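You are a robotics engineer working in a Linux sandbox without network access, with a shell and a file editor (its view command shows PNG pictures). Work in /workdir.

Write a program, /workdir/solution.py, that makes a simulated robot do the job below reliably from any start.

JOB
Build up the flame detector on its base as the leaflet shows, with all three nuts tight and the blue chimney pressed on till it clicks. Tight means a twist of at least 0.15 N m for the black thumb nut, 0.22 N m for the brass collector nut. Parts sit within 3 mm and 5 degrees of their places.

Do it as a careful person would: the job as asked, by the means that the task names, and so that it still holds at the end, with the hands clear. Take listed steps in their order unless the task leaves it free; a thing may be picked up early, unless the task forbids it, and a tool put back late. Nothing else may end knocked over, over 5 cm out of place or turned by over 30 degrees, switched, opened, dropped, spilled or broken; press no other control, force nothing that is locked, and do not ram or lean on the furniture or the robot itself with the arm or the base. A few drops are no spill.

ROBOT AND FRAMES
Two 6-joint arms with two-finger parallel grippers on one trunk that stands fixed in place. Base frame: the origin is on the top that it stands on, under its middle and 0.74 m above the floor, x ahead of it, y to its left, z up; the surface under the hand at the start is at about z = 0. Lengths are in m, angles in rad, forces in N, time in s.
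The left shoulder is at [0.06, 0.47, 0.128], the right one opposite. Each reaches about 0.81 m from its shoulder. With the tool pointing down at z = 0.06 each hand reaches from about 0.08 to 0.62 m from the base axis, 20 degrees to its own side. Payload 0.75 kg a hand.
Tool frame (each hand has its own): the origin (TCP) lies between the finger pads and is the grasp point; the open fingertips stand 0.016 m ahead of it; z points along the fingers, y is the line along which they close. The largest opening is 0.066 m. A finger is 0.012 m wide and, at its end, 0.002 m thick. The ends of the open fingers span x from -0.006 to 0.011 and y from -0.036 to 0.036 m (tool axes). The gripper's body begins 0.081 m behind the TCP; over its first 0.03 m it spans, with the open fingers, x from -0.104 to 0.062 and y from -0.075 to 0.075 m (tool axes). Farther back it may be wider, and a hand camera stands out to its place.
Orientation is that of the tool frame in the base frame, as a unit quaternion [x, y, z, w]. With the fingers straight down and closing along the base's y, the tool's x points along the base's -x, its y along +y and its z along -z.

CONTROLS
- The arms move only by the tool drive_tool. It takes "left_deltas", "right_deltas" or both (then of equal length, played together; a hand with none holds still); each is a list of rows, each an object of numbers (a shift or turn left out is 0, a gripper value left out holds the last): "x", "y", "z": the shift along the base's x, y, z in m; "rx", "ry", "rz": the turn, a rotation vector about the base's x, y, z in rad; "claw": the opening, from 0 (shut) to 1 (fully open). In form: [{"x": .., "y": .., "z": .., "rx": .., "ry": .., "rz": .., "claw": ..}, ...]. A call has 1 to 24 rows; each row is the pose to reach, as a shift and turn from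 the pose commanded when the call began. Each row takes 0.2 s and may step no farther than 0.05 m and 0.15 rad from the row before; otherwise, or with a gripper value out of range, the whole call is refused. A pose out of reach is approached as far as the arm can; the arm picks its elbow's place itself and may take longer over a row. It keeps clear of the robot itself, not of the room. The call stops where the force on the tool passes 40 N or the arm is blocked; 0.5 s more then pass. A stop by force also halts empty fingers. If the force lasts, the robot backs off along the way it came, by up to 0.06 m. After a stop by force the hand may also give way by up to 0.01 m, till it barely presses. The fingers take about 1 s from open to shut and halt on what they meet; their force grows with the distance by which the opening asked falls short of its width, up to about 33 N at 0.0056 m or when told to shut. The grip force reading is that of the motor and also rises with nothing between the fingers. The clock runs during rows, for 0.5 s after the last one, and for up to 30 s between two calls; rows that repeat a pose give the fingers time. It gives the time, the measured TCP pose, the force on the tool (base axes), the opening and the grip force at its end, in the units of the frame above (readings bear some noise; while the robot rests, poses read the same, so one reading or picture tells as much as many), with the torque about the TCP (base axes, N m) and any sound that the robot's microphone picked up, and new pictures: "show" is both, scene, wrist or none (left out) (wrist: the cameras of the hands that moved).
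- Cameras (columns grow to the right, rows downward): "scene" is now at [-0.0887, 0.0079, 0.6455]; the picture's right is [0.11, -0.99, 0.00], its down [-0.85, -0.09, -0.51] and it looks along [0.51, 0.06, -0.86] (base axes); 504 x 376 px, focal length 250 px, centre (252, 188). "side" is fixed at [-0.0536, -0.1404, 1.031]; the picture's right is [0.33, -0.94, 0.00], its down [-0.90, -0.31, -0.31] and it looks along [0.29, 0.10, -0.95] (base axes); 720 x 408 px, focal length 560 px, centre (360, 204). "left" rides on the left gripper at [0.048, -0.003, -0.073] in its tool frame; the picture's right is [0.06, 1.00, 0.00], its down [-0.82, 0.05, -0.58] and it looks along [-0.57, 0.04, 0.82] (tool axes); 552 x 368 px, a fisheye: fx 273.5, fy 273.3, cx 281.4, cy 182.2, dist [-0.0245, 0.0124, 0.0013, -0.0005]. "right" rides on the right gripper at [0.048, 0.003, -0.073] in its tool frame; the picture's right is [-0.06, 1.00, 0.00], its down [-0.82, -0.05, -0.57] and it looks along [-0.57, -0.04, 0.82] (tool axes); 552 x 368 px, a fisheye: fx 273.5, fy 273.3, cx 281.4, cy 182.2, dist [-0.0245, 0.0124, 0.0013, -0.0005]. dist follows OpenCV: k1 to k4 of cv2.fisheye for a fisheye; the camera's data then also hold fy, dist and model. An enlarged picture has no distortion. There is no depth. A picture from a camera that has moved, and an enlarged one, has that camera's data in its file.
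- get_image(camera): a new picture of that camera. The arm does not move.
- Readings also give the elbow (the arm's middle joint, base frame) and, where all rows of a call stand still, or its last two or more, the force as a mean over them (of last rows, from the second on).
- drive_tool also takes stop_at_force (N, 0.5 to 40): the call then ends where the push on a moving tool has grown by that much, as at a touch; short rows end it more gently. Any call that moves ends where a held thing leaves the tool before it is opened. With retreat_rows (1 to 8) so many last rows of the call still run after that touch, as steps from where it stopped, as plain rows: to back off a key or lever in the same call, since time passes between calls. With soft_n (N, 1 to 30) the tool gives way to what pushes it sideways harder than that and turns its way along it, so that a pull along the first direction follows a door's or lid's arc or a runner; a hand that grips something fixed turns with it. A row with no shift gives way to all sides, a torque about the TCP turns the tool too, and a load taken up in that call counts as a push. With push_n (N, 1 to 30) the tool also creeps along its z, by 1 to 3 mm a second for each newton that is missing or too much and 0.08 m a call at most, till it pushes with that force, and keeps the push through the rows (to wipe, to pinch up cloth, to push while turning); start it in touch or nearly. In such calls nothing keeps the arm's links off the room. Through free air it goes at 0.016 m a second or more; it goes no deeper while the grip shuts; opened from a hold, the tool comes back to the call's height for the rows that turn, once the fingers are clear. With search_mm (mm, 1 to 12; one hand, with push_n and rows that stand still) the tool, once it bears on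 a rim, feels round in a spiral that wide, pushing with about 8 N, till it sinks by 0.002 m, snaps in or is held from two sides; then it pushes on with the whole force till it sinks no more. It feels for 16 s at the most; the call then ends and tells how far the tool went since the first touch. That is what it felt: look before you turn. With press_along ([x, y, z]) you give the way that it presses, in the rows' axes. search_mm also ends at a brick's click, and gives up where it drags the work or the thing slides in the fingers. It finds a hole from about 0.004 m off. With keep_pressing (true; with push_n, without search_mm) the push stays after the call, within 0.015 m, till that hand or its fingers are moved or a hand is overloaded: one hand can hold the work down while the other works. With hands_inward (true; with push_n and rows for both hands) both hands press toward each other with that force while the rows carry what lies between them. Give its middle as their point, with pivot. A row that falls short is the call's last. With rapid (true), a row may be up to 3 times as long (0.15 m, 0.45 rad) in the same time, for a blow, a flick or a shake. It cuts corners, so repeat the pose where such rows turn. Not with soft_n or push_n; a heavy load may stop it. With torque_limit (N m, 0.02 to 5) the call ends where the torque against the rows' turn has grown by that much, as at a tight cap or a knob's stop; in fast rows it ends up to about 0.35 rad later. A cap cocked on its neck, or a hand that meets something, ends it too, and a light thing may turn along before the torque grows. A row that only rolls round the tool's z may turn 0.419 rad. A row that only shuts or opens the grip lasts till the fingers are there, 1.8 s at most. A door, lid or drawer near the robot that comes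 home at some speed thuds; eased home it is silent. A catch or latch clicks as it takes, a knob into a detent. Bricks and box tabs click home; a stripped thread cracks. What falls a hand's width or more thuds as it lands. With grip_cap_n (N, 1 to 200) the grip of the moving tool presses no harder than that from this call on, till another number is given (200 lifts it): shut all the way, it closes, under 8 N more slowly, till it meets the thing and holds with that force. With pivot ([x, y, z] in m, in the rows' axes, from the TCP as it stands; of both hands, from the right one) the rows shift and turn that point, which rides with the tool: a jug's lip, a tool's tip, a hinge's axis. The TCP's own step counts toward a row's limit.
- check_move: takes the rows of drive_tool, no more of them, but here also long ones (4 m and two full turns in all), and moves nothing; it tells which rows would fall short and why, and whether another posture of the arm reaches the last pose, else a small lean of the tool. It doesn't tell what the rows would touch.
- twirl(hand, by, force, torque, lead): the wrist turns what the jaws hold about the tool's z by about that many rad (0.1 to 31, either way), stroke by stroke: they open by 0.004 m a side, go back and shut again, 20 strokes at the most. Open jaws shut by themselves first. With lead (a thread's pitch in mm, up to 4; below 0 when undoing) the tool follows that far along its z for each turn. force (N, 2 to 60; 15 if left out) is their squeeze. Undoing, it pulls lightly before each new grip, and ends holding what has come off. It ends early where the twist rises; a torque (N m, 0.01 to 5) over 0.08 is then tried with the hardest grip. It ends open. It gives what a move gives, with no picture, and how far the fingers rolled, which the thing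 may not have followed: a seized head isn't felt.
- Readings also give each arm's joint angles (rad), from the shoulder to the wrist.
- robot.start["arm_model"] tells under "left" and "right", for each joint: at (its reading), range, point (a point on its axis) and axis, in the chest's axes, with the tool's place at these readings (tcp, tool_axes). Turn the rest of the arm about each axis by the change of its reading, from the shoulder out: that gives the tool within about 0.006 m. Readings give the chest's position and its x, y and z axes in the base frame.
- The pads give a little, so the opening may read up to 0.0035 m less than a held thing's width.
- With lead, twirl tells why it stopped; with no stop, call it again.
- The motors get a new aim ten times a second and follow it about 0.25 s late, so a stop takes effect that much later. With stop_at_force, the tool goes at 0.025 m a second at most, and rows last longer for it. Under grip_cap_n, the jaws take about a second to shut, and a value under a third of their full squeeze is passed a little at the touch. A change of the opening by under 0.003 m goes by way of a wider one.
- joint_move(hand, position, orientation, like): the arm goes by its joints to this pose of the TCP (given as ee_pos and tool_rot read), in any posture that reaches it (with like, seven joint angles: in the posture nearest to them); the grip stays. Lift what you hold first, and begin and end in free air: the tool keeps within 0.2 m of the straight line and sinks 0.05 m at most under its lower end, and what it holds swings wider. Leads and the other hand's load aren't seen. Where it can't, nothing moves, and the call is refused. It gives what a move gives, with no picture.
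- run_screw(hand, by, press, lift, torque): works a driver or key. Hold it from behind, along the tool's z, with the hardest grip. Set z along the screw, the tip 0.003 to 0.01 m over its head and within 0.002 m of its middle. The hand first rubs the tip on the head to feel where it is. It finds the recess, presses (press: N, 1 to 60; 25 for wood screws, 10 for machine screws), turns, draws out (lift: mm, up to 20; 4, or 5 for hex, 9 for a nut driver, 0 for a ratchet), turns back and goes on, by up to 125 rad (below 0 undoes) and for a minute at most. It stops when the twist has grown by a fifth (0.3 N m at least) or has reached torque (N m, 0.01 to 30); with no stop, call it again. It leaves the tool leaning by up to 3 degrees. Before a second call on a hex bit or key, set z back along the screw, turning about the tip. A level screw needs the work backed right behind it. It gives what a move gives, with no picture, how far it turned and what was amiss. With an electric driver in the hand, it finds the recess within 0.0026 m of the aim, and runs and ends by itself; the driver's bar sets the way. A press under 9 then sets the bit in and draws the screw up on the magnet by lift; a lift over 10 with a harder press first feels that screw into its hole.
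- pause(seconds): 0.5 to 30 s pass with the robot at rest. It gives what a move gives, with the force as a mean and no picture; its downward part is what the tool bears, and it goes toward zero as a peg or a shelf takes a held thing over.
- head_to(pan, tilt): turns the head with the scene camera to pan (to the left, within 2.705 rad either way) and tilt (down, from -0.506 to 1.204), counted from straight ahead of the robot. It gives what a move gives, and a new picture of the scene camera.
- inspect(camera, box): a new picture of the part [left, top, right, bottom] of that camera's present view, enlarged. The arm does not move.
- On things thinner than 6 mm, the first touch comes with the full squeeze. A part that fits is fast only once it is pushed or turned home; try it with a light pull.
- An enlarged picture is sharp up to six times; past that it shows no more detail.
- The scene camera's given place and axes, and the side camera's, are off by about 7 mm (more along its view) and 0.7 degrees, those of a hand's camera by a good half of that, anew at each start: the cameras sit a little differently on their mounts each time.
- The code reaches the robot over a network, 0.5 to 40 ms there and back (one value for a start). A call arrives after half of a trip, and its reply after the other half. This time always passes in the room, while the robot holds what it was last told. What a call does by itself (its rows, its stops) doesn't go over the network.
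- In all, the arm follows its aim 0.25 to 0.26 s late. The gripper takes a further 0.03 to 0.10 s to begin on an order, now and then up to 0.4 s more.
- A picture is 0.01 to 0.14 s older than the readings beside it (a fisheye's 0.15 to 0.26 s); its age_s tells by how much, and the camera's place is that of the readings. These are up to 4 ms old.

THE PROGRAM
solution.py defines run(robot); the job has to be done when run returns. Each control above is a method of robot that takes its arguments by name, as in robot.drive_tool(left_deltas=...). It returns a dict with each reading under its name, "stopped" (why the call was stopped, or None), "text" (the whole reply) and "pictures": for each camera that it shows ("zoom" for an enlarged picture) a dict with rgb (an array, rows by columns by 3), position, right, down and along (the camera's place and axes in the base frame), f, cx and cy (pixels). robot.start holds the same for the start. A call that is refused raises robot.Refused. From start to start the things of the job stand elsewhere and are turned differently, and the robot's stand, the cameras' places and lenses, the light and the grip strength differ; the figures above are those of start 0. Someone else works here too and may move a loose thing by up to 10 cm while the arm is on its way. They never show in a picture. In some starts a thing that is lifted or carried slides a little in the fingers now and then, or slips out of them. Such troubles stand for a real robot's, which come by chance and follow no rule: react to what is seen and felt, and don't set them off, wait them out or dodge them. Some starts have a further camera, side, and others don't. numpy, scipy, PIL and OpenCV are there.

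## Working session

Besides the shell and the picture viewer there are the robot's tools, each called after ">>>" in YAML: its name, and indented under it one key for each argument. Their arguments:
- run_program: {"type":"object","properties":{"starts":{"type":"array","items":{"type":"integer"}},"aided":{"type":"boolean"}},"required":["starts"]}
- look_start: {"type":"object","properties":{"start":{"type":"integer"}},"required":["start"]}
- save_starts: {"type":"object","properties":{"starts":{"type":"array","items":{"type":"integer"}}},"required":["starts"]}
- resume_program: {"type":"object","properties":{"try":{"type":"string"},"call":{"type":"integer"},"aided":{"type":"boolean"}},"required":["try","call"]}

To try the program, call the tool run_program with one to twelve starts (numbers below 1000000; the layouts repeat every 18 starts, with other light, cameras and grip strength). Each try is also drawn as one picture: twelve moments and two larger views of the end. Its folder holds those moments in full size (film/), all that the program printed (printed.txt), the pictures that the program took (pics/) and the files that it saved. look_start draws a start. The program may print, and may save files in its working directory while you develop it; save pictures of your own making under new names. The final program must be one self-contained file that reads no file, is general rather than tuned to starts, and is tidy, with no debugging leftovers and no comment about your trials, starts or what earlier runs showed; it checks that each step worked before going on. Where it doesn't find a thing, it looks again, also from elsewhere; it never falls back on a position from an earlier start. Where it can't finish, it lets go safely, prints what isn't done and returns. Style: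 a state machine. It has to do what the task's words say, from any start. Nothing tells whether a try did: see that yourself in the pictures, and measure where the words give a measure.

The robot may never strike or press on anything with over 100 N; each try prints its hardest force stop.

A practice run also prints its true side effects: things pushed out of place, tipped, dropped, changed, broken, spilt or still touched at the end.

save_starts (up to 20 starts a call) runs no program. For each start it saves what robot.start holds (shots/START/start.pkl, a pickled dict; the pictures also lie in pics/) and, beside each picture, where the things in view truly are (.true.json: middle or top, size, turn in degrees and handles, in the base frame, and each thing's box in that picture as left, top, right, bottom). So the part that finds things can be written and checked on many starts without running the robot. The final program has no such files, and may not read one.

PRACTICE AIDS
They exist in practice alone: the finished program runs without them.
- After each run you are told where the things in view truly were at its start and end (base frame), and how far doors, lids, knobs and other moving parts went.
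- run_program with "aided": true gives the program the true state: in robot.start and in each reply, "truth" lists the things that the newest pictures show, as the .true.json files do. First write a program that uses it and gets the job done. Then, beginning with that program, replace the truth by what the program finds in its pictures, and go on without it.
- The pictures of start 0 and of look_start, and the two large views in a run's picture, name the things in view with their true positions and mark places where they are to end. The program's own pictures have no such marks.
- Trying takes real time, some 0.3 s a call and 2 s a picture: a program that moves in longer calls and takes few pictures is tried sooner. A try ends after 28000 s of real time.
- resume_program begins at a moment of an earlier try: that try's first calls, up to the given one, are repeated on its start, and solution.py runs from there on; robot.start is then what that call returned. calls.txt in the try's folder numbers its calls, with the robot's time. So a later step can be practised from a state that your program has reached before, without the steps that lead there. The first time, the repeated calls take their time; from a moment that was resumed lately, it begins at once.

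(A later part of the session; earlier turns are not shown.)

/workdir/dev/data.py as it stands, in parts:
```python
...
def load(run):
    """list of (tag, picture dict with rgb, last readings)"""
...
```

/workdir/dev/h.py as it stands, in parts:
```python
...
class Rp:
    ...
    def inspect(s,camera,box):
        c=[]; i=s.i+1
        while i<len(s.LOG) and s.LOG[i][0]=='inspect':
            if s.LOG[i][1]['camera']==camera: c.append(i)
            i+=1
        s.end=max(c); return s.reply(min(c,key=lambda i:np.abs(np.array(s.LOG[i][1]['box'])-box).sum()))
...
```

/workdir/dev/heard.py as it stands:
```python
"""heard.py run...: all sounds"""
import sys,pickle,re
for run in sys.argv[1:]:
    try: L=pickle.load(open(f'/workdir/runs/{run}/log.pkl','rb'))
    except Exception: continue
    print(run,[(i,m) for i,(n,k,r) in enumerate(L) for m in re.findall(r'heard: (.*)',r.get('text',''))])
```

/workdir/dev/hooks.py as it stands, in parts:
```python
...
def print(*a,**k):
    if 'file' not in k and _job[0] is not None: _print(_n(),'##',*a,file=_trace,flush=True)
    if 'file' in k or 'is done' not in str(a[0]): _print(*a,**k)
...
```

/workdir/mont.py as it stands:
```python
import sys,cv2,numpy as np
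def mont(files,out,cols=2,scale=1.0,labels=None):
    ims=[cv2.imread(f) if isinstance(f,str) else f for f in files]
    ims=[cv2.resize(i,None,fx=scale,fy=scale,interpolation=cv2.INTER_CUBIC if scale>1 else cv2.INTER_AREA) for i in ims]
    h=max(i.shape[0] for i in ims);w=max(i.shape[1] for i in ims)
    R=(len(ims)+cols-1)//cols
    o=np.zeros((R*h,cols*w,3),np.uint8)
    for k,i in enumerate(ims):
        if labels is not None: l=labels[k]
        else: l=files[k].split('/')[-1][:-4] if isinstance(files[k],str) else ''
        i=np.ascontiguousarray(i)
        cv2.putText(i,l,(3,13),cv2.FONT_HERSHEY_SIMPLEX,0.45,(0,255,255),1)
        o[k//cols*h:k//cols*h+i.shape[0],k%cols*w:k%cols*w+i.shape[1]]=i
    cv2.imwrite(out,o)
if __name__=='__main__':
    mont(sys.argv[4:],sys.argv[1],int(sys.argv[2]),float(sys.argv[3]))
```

View /tmp/m.png

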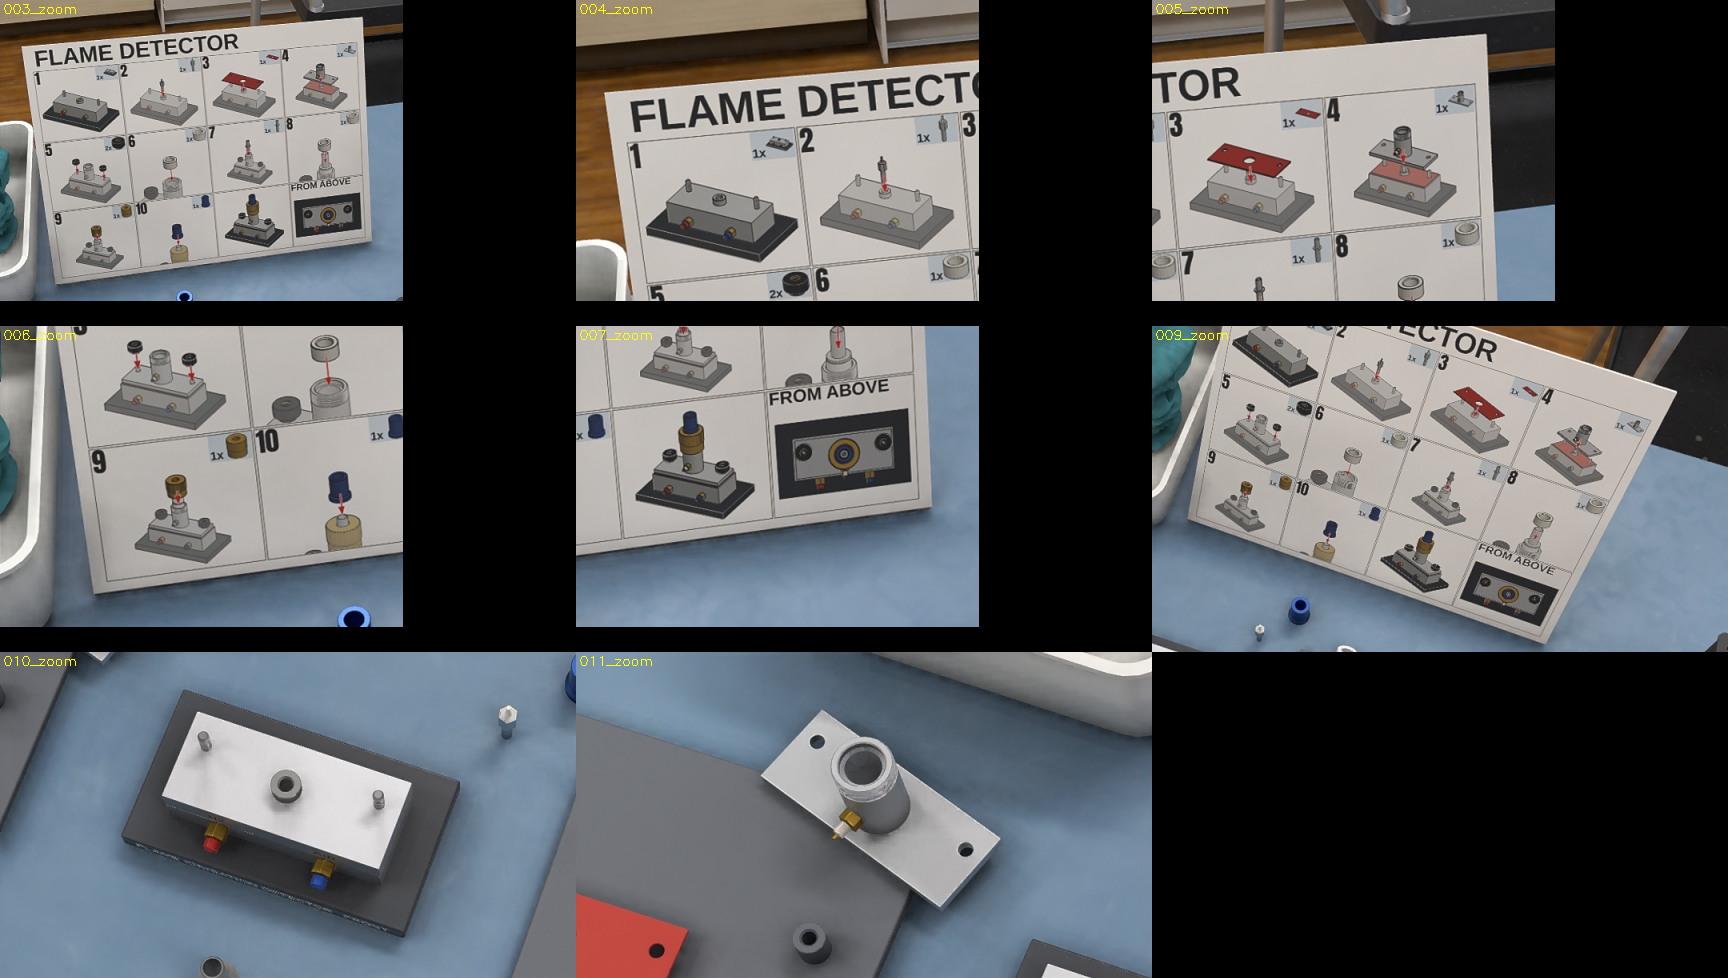

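```bash
cd /workdir; python3 - <<'EOF'
import pickle
for run,a in (('017_start39',546),('017_start47',624)):
    L=pickle.load(open(f'/workdir/runs/{run}/log.pkl','rb'))
    for i in range(a,a+7): print(run,i,L[i][0],str(L[i][1])[:150])
EOF
grep -n "^ *54[89]\|^ *550" runs/017_start39/calls.txt | cut -c1-200; head -3 runs/017_start39/calls.txt | cut -c1-200; ls runs/017_start39/pics | tail -8
```

```text
017_start39 546 inspect {'camera': 'right', 'box': [171, 43, 386, 206]}
017_start39 547 inspect {'camera': 'right', 'box': [232, 101, 323, 207]}
017_start39 548 inspect {'camera': 'left', 'box': [226, 176, 324, 303]}
017_start39 549 inspect {'camera': 'left', 'box': [232, 249, 302, 319]}
017_start39 550 drive_tool {'right_deltas': [{'x': -0.0, 'y': -0.0, 'z': -0.001, 'rx': 0.0, 'ry': 0.0, 'rz': 0.0}, {'x': -0.0, 'y': -0.0, 'z': -0.002, 'rx': 0.0, 'ry': 0.0, 'rz'
017_start39 551 drive_tool {'right_deltas': [{'x': 0.0, 'y': 0.0, 'z': 0.00108, 'rx': 0.0, 'ry': 0.0, 'rz': 0.0}, {'x': 0.0, 'y': 0.0, 'z': 0.00108, 'rx': 0.0, 'ry': 0.0, 'rz': 
017_start39 552 drive_tool {'right_deltas': [{'x': 0.0, 'y': 0.0, 'z': 0.0, 'rx': 0.0, 'ry': 0.0, 'rz': 0.0, 'claw': 0.42424242424242425}, {'x': 0.0, 'y': 0.0, 'z': 0.0, 'rx': 0
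017_start47 624 inspect {'camera': 'right', 'box': [167, 0, 368, 215]}
017_start47 625 inspect {'camera': 'right', 'box': [234, 89, 327, 215]}
017_start47 626 inspect {'camera': 'left', 'box': [224, 174, 330, 301]}
017_start47 627 inspect {'camera': 'left', 'box': [234, 247, 304, 317]}
017_start47 628 drive_tool {'right_deltas': [{'x': -0.0, 'y': -0.0, 'z': -0.001, 'rx': 0.0, 'ry': 0.0, 'rz': 0.0}, {'x': -0.0, 'y': -0.0, 'z': -0.002, 'rx': 0.0, 'ry': 0.0, 'rz'
017_start47 629 drive_tool {'right_deltas': [{'x': 0.0, 'y': 0.0, 'z': 0.00066, 'rx': 0.0, 'ry': 0.0, 'rz': 0.0}, {'x': 0.0, 'y': 0.0, 'z': 0.00066, 'rx': 0.0, 'ry': 0.0, 'rz': 
017_start47 630 drive_tool {'right_deltas': [{'x': 0.0, 'y': 0.0, 'z': 0.0, 'rx': 0.0, 'ry': 0.0, 'rz': 0.0, 'claw': 0.42424242424242425}, {'x': 0.0, 'y': 0.0, 'z': 0.0, 'rx': 0
548:548 1148.1 s inspect
549:549 1148.1 s inspect
550:550 1154.5 s drive_tool
1 1.0 s drive_tool
2 5.9 s drive_tool
3 10.0 s drive_tool
608_zoom.json
608_zoom.png
609_zoom.json
609_zoom.png
610_zoom.json
610_zoom.png
611_zoom.json
611_zoom.png
```

```bash
cd /workdir && python3 mont.py /tmp/m.png 4 0.8 $(ls runs/017_start39/pics/*zoom.png | tail -8) $(ls runs/017_start47/pics/*zoom.png | tail -8)
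```

```text
(no output)
```

View /tmp/m.png

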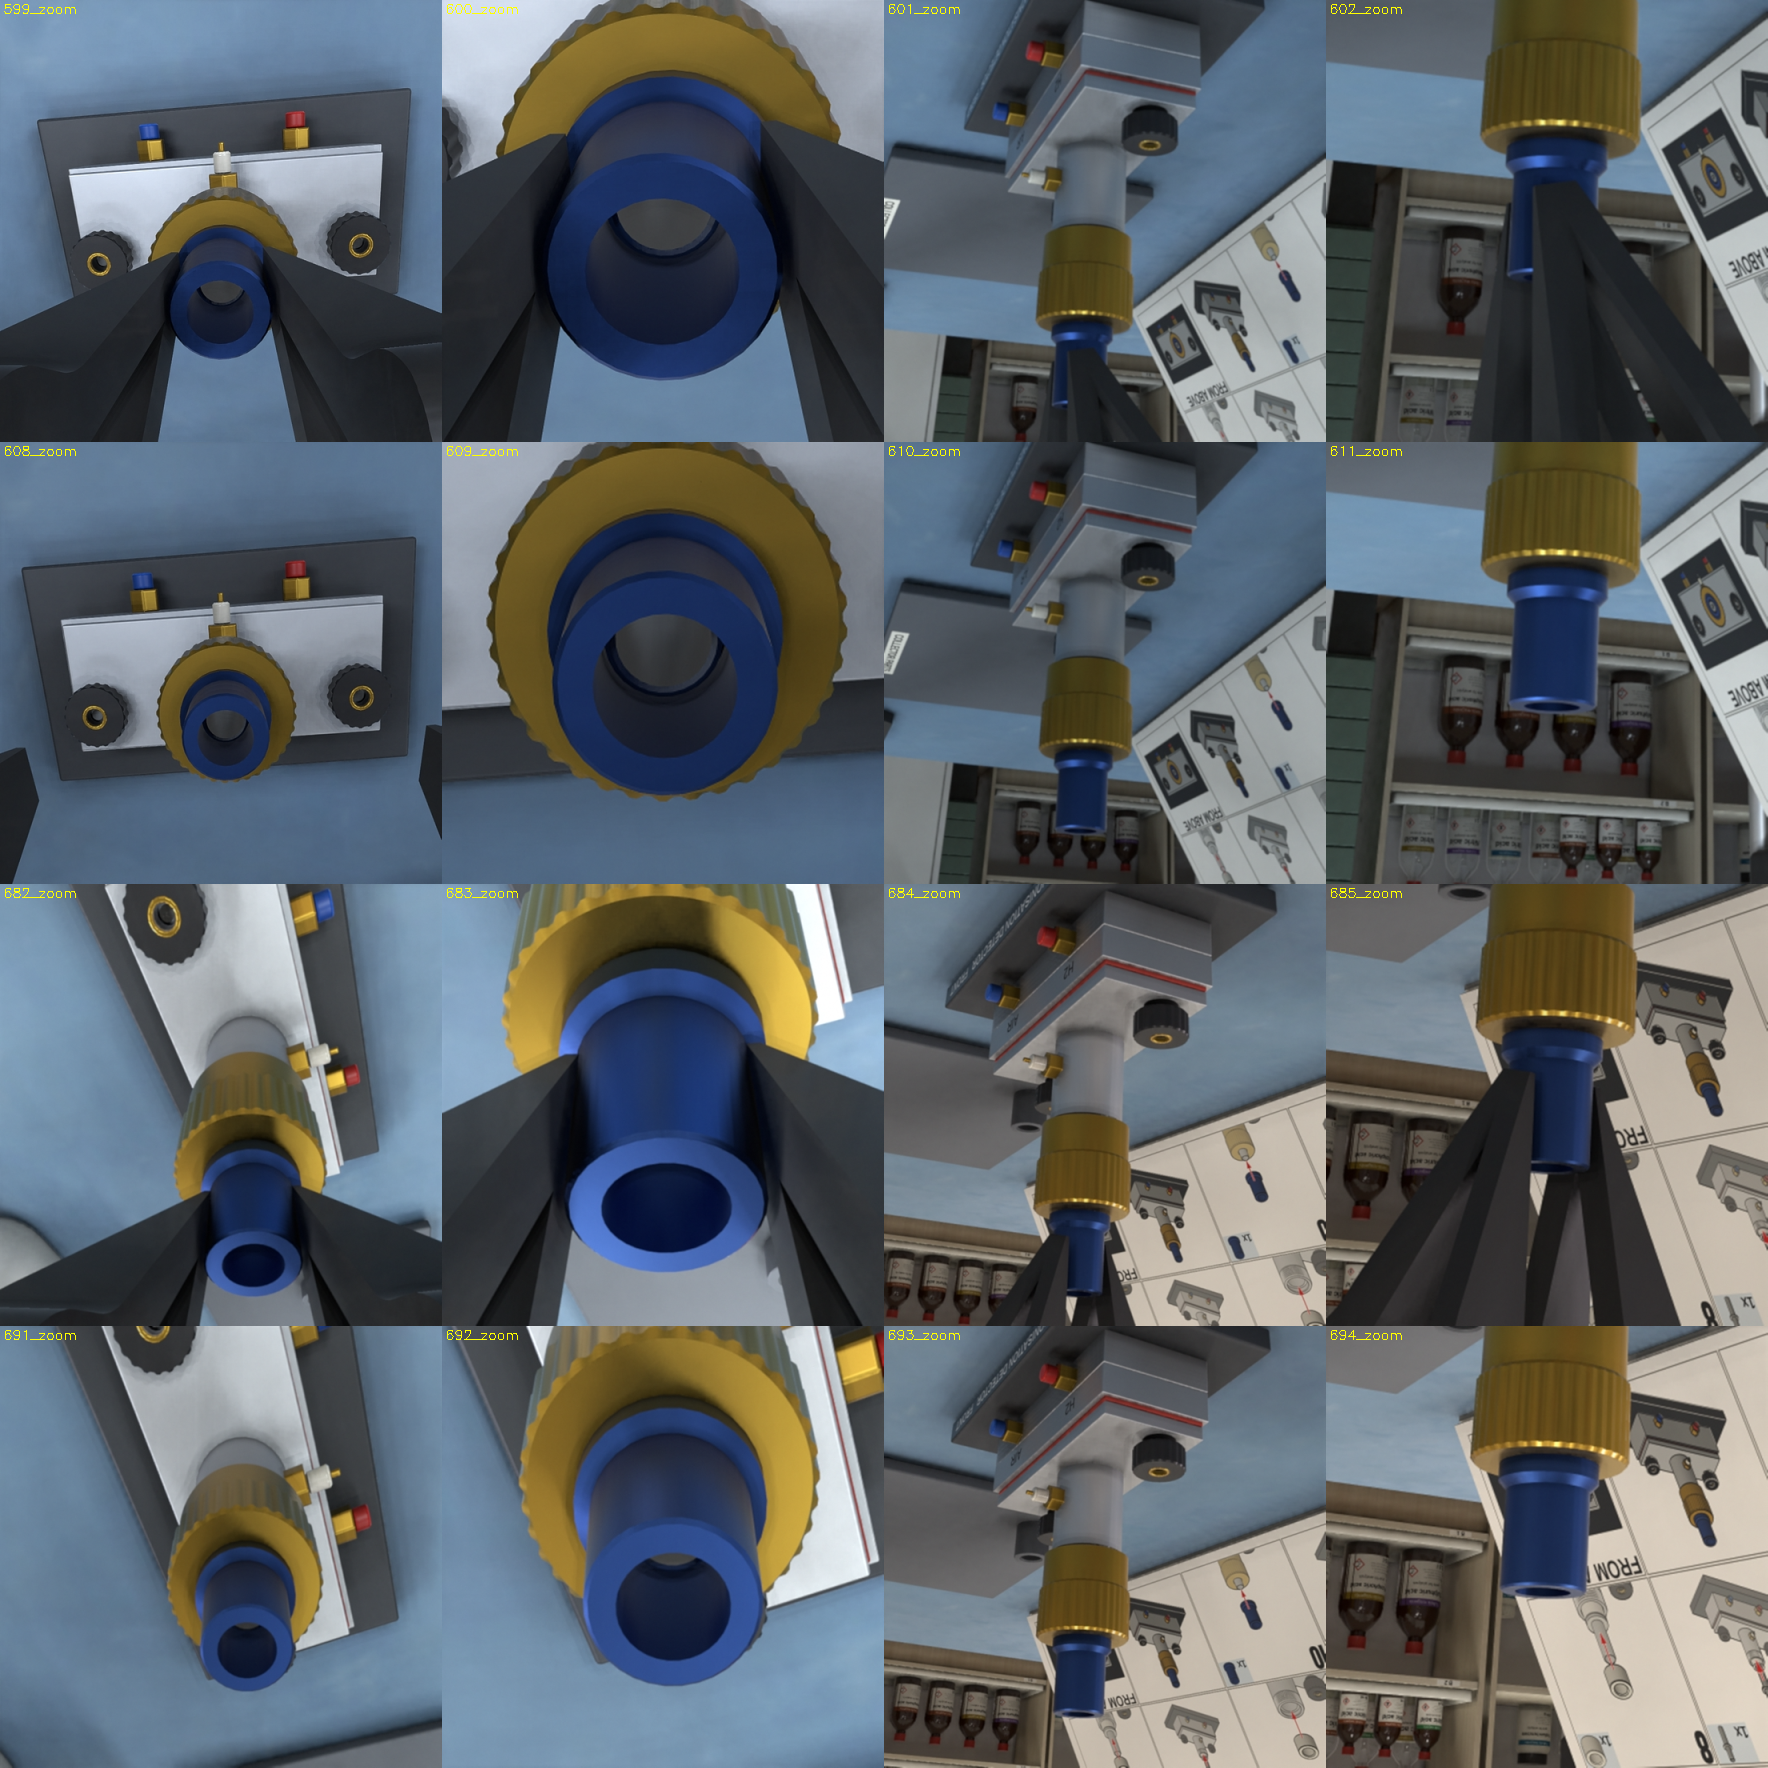

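```bash
cd /workdir && cat > dev/x_snap.py <<'EOF'
import re, numpy as np, cv2
def run(robot):
    print([k for k in robot.start], robot.start.get('t'))
    side,other,box='right','left',[240,262,296,318]
    n=[0]
    def shot(tag):
        r=robot.inspect(camera=other,box=box); n[0]+=1
        cv2.imwrite('x%02d_%s.png'%(n[0],tag),r['pictures']['zoom']['rgb'][:,:,::-1])
    def drive(dz,claw=None,rows=2,tag=None,**k):
        R=[dict(z=dz*0.001*min(1,(i+1)/max(1,rows-1)),**({} if claw is None else dict(claw=claw))) for i in range(rows)]
        r=robot.drive_tool(**{side+'_deltas':R},**k)
        tr={t['name']:t for t in r.get('truth') or []}
        f=lambda m:tr.get(m) and (tr[m]['foot_top_z'],tr[m]['centre'][2])
        print('x%02d'%(n[0]+1) if tag else '   ','dz',dz,'claw',claw,'z %.1f'%(r[side+'_ee_pos'][2]*1000),r[side+'_contact_force'],re.findall('heard: (.*)',r['text']),f('blue chimney'),f('collector tube'),r['stopped'] or '')
        if tag: shot(tag)
        return r
    shot('start')
    drive(-5,rows=6,tag='pressed')
    drive(0,0.42,tag='open')
    drive(0,0,tag='shut')
    drive(-5,rows=6,tag='p2')
    drive(-5,rows=6,tag='p3')
    drive(-5,rows=6,tag='p4')
    drive(-5,rows=6,tag='p5')
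    drive(-5,rows=6,tag='p6')
    for k in range(14):
        r=drive(4,rows=4,tag='up')
EOF
cp dev/x_snap.py solution.py
```

```text
(no output)
```

>>> resume_program:
  try: "017_start39"
  call: 549
  aided: true

```text
start 39: the program ran to its end; ended at 1175 s after 45 calls; force stops 0; side effects: fid chimney is still touched; picture: runs/018_start39/film.png
truly, at the start (base frame, m): flame jet middle [0.32, 0.282, 0.02], turned -34.0 degrees; red gasket middle [0.174, 0.313, 0.019], turned -90.0 degrees; detector housing middle [0.1, 0.109, 0.026], turned 99.0 degrees; white insulator middle [0.01, -0.218, 0.006], turned 75.0 degrees; collector tube middle [0.319, -0.142, 0.033], turned 85.0 degrees; white insulator middle [0.323, -0.313, 0.006], turned 161.0 degrees; black thumb nut middle [0.251, -0.231, 0.017], turned 49.0 degrees; black thumb nut middle [0.275, -0.361, 0.007], turned -82.0 degrees; brass collector nut middle [0.16, -0.265, 0.027], turned -33.0 degrees; blue chimney middle [0.171, -0.378, 0.014], turned 84.0 degrees; detector leaflet middle [0.463, -0.191, 0.133], turned -87.0 degrees; detector base middle [0.205, 0.01, 0.03], turned -90.0 degrees; teal t-shirt middle [0.508, 0.191, 0.054]; white laundry tub middle [0.51, 0.18, 0.038], turned -90.0 degrees; collector board middle [0.21, -0.24, 0.016], turned -90.0 degrees; housing board middle [0.21, 0.275, 0.013], turned -90.0 degrees
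truly, at the end (base frame, m): flame jet middle [0.205, 0.01, 0.052], turned 61.0 degrees; red gasket middle [0.174, 0.313, 0.019], turned -90.0 degrees; detector housing middle [0.1, 0.109, 0.026], turned 99.0 degrees; white insulator middle [0.203, 0.01, 0.058], turned 71.0 degrees; collector tube middle [0.203, 0.011, 0.096], turned 60.0 degrees; white insulator middle [0.203, 0.011, 0.109], turned 30.0 degrees; black thumb nut middle [0.213, -0.038, 0.059], turned 110.0 degrees; black thumb nut middle [0.213, 0.058, 0.059], turned -96.0 degrees; brass collector nut middle [0.203, 0.008, 0.142], turned -112.0 degrees; blue chimney middle [0.203, 0.008, 0.173], turned 41.0 degrees; detector base middle [0.205, 0.01, 0.03], turned -90.0 degrees; housing board middle [0.21, 0.275, 0.013], turned -90.0 degrees; collector board middle [0.21, -0.24, 0.016], turned -90.0 degrees; detector leaflet middle [0.463, -0.191, 0.133], turned -87.0 degrees; teal t-shirt middle [0.508, 0.191, 0.054]; white laundry tub middle [0.51, 0.18, 0.038], turned -90.0 degrees
'left_grip_width', 'left_grip_force', 'left_joint angles', 'left_elbow', 'right_ee_pos', 'right_tool_rot', 'right_contact_force', 'right_ft_torque', 'right_grip_width', 'right_grip_force', 'right_joint angles', 'right_elbow', 'chest position', 'chest axes', 'head pan, tilt', '6.56 times; it has an f, cx and cy of its own', 'truth', 'pictures', 'arm_model'] 1143.5
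x02 dz -5 claw None z 143.5 [2.7, 7.8, 1.7] [] ([0.12, 0.148], 0.134) ([0.063, 0.128], 0.095) 
x03 dz 0 claw 0.42 z 143.7 [1.3, 6.4, 1.1] [] ([0.12, 0.148], 0.134) ([0.063, 0.128], 0.095) 
x04 dz 0 claw 0 z 143.9 [2.1, 5.1, 0.6] [] ([0.12, 0.148], 0.134) ([0.063, 0.128], 0.095) 
x05 dz -5 claw None z 142.5 [1.6, 5.9, 0.8] ['snap'] ([0.119, 0.147], 0.133) ([0.063, 0.128], 0.095) 
x06 dz -5 claw None z 142.5 [2.6, 6.4, 7.1] [] ([0.119, 0.147], 0.133) ([0.063, 0.128], 0.095) 
x07 dz -5 claw None z 142.5 [1.2, 2.2, 8.8] [] ([0.119, 0.147], 0.133) ([0.063, 0.128], 0.095) 
x08 dz -5 claw None z 142.5 [1.5, 4.0, 14.5] [] ([0.119, 0.147], 0.133) ([0.063, 0.128], 0.095) 
x09 dz -5 claw None z 142.2 [0.2, -0.3, 16.0] [] ([0.119, 0.147], 0.133) ([0.063, 0.128], 0.095) 
x10 dz 4 claw None z 142.2 [-0.9, -3.9, 8.6] [] ([0.119, 0.147], 0.133) ([0.063, 0.128], 0.095) 
x11 dz 4 claw None z 142.3 [-0.4, -5.2, 4.9] [] ([0.119, 0.147], 0.133) ([0.063, 0.128], 0.095) 
x12 dz 4 claw None z 142.3 [-2.0, -5.4, 0.7] [] ([0.119, 0.147], 0.133) ([0.063, 0.128], 0.095) 
x13 dz 4 claw None z 142.9 [-3.0, -6.1, -0.1] [] ([0.119, 0.148], 0.133) ([0.062, 0.129], 0.096) 
x14 dz 4 claw None z 145.4 [-1.9, -6.9, 0.5] [] ([0.122, 0.15], 0.136) ([0.063, 0.129], 0.096) 
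x15 dz 4 claw None z 150.5 [-3.4, -6.9, -2.2] [] ([0.127, 0.155], 0.141) ([0.063, 0.128], 0.096) 
x16 dz 4 claw None z 152.5 [-2.2, -5.7, -2.4] [] ([0.129, 0.157], 0.143) ([0.063, 0.128], 0.096) 
x17 dz 4 claw None z 157.6 [-2.1, -6.7, -2.6] [] ([0.134, 0.162], 0.148) ([0.063, 0.128], 0.096) 
x18 dz 4 claw None z 162.2 [-1.4, -6.1, -3.6] [] ([0.139, 0.167], 0.153) ([0.063, 0.128], 0.096) 
x19 dz 4 claw None z 165.3 [-2.6, -7.0, -4.0] [] ([0.142, 0.17], 0.156) ([0.063, 0.128], 0.096) 
x20 dz 4 claw None z 170.2 [-2.3, -7.3, -3.5] [] ([0.147, 0.175], 0.161) ([0.063, 0.128], 0.096) 
x21 dz 4 claw None z 173.7 [-2.8, -6.6, -3.1] [] ([0.15, 0.178], 0.164) ([0.063, 0.128], 0.096) 
x22 dz 4 claw None z 178.6 [-3.7, -7.5, -4.0] [] ([0.155, 0.183], 0.169) ([0.063, 0.128], 0.096) 
x23 dz 4 claw None z 182.0 [-3.0, -7.6, -4.2] [] ([0.159, 0.187], 0.173) ([0.063, 0.128], 0.096)
```

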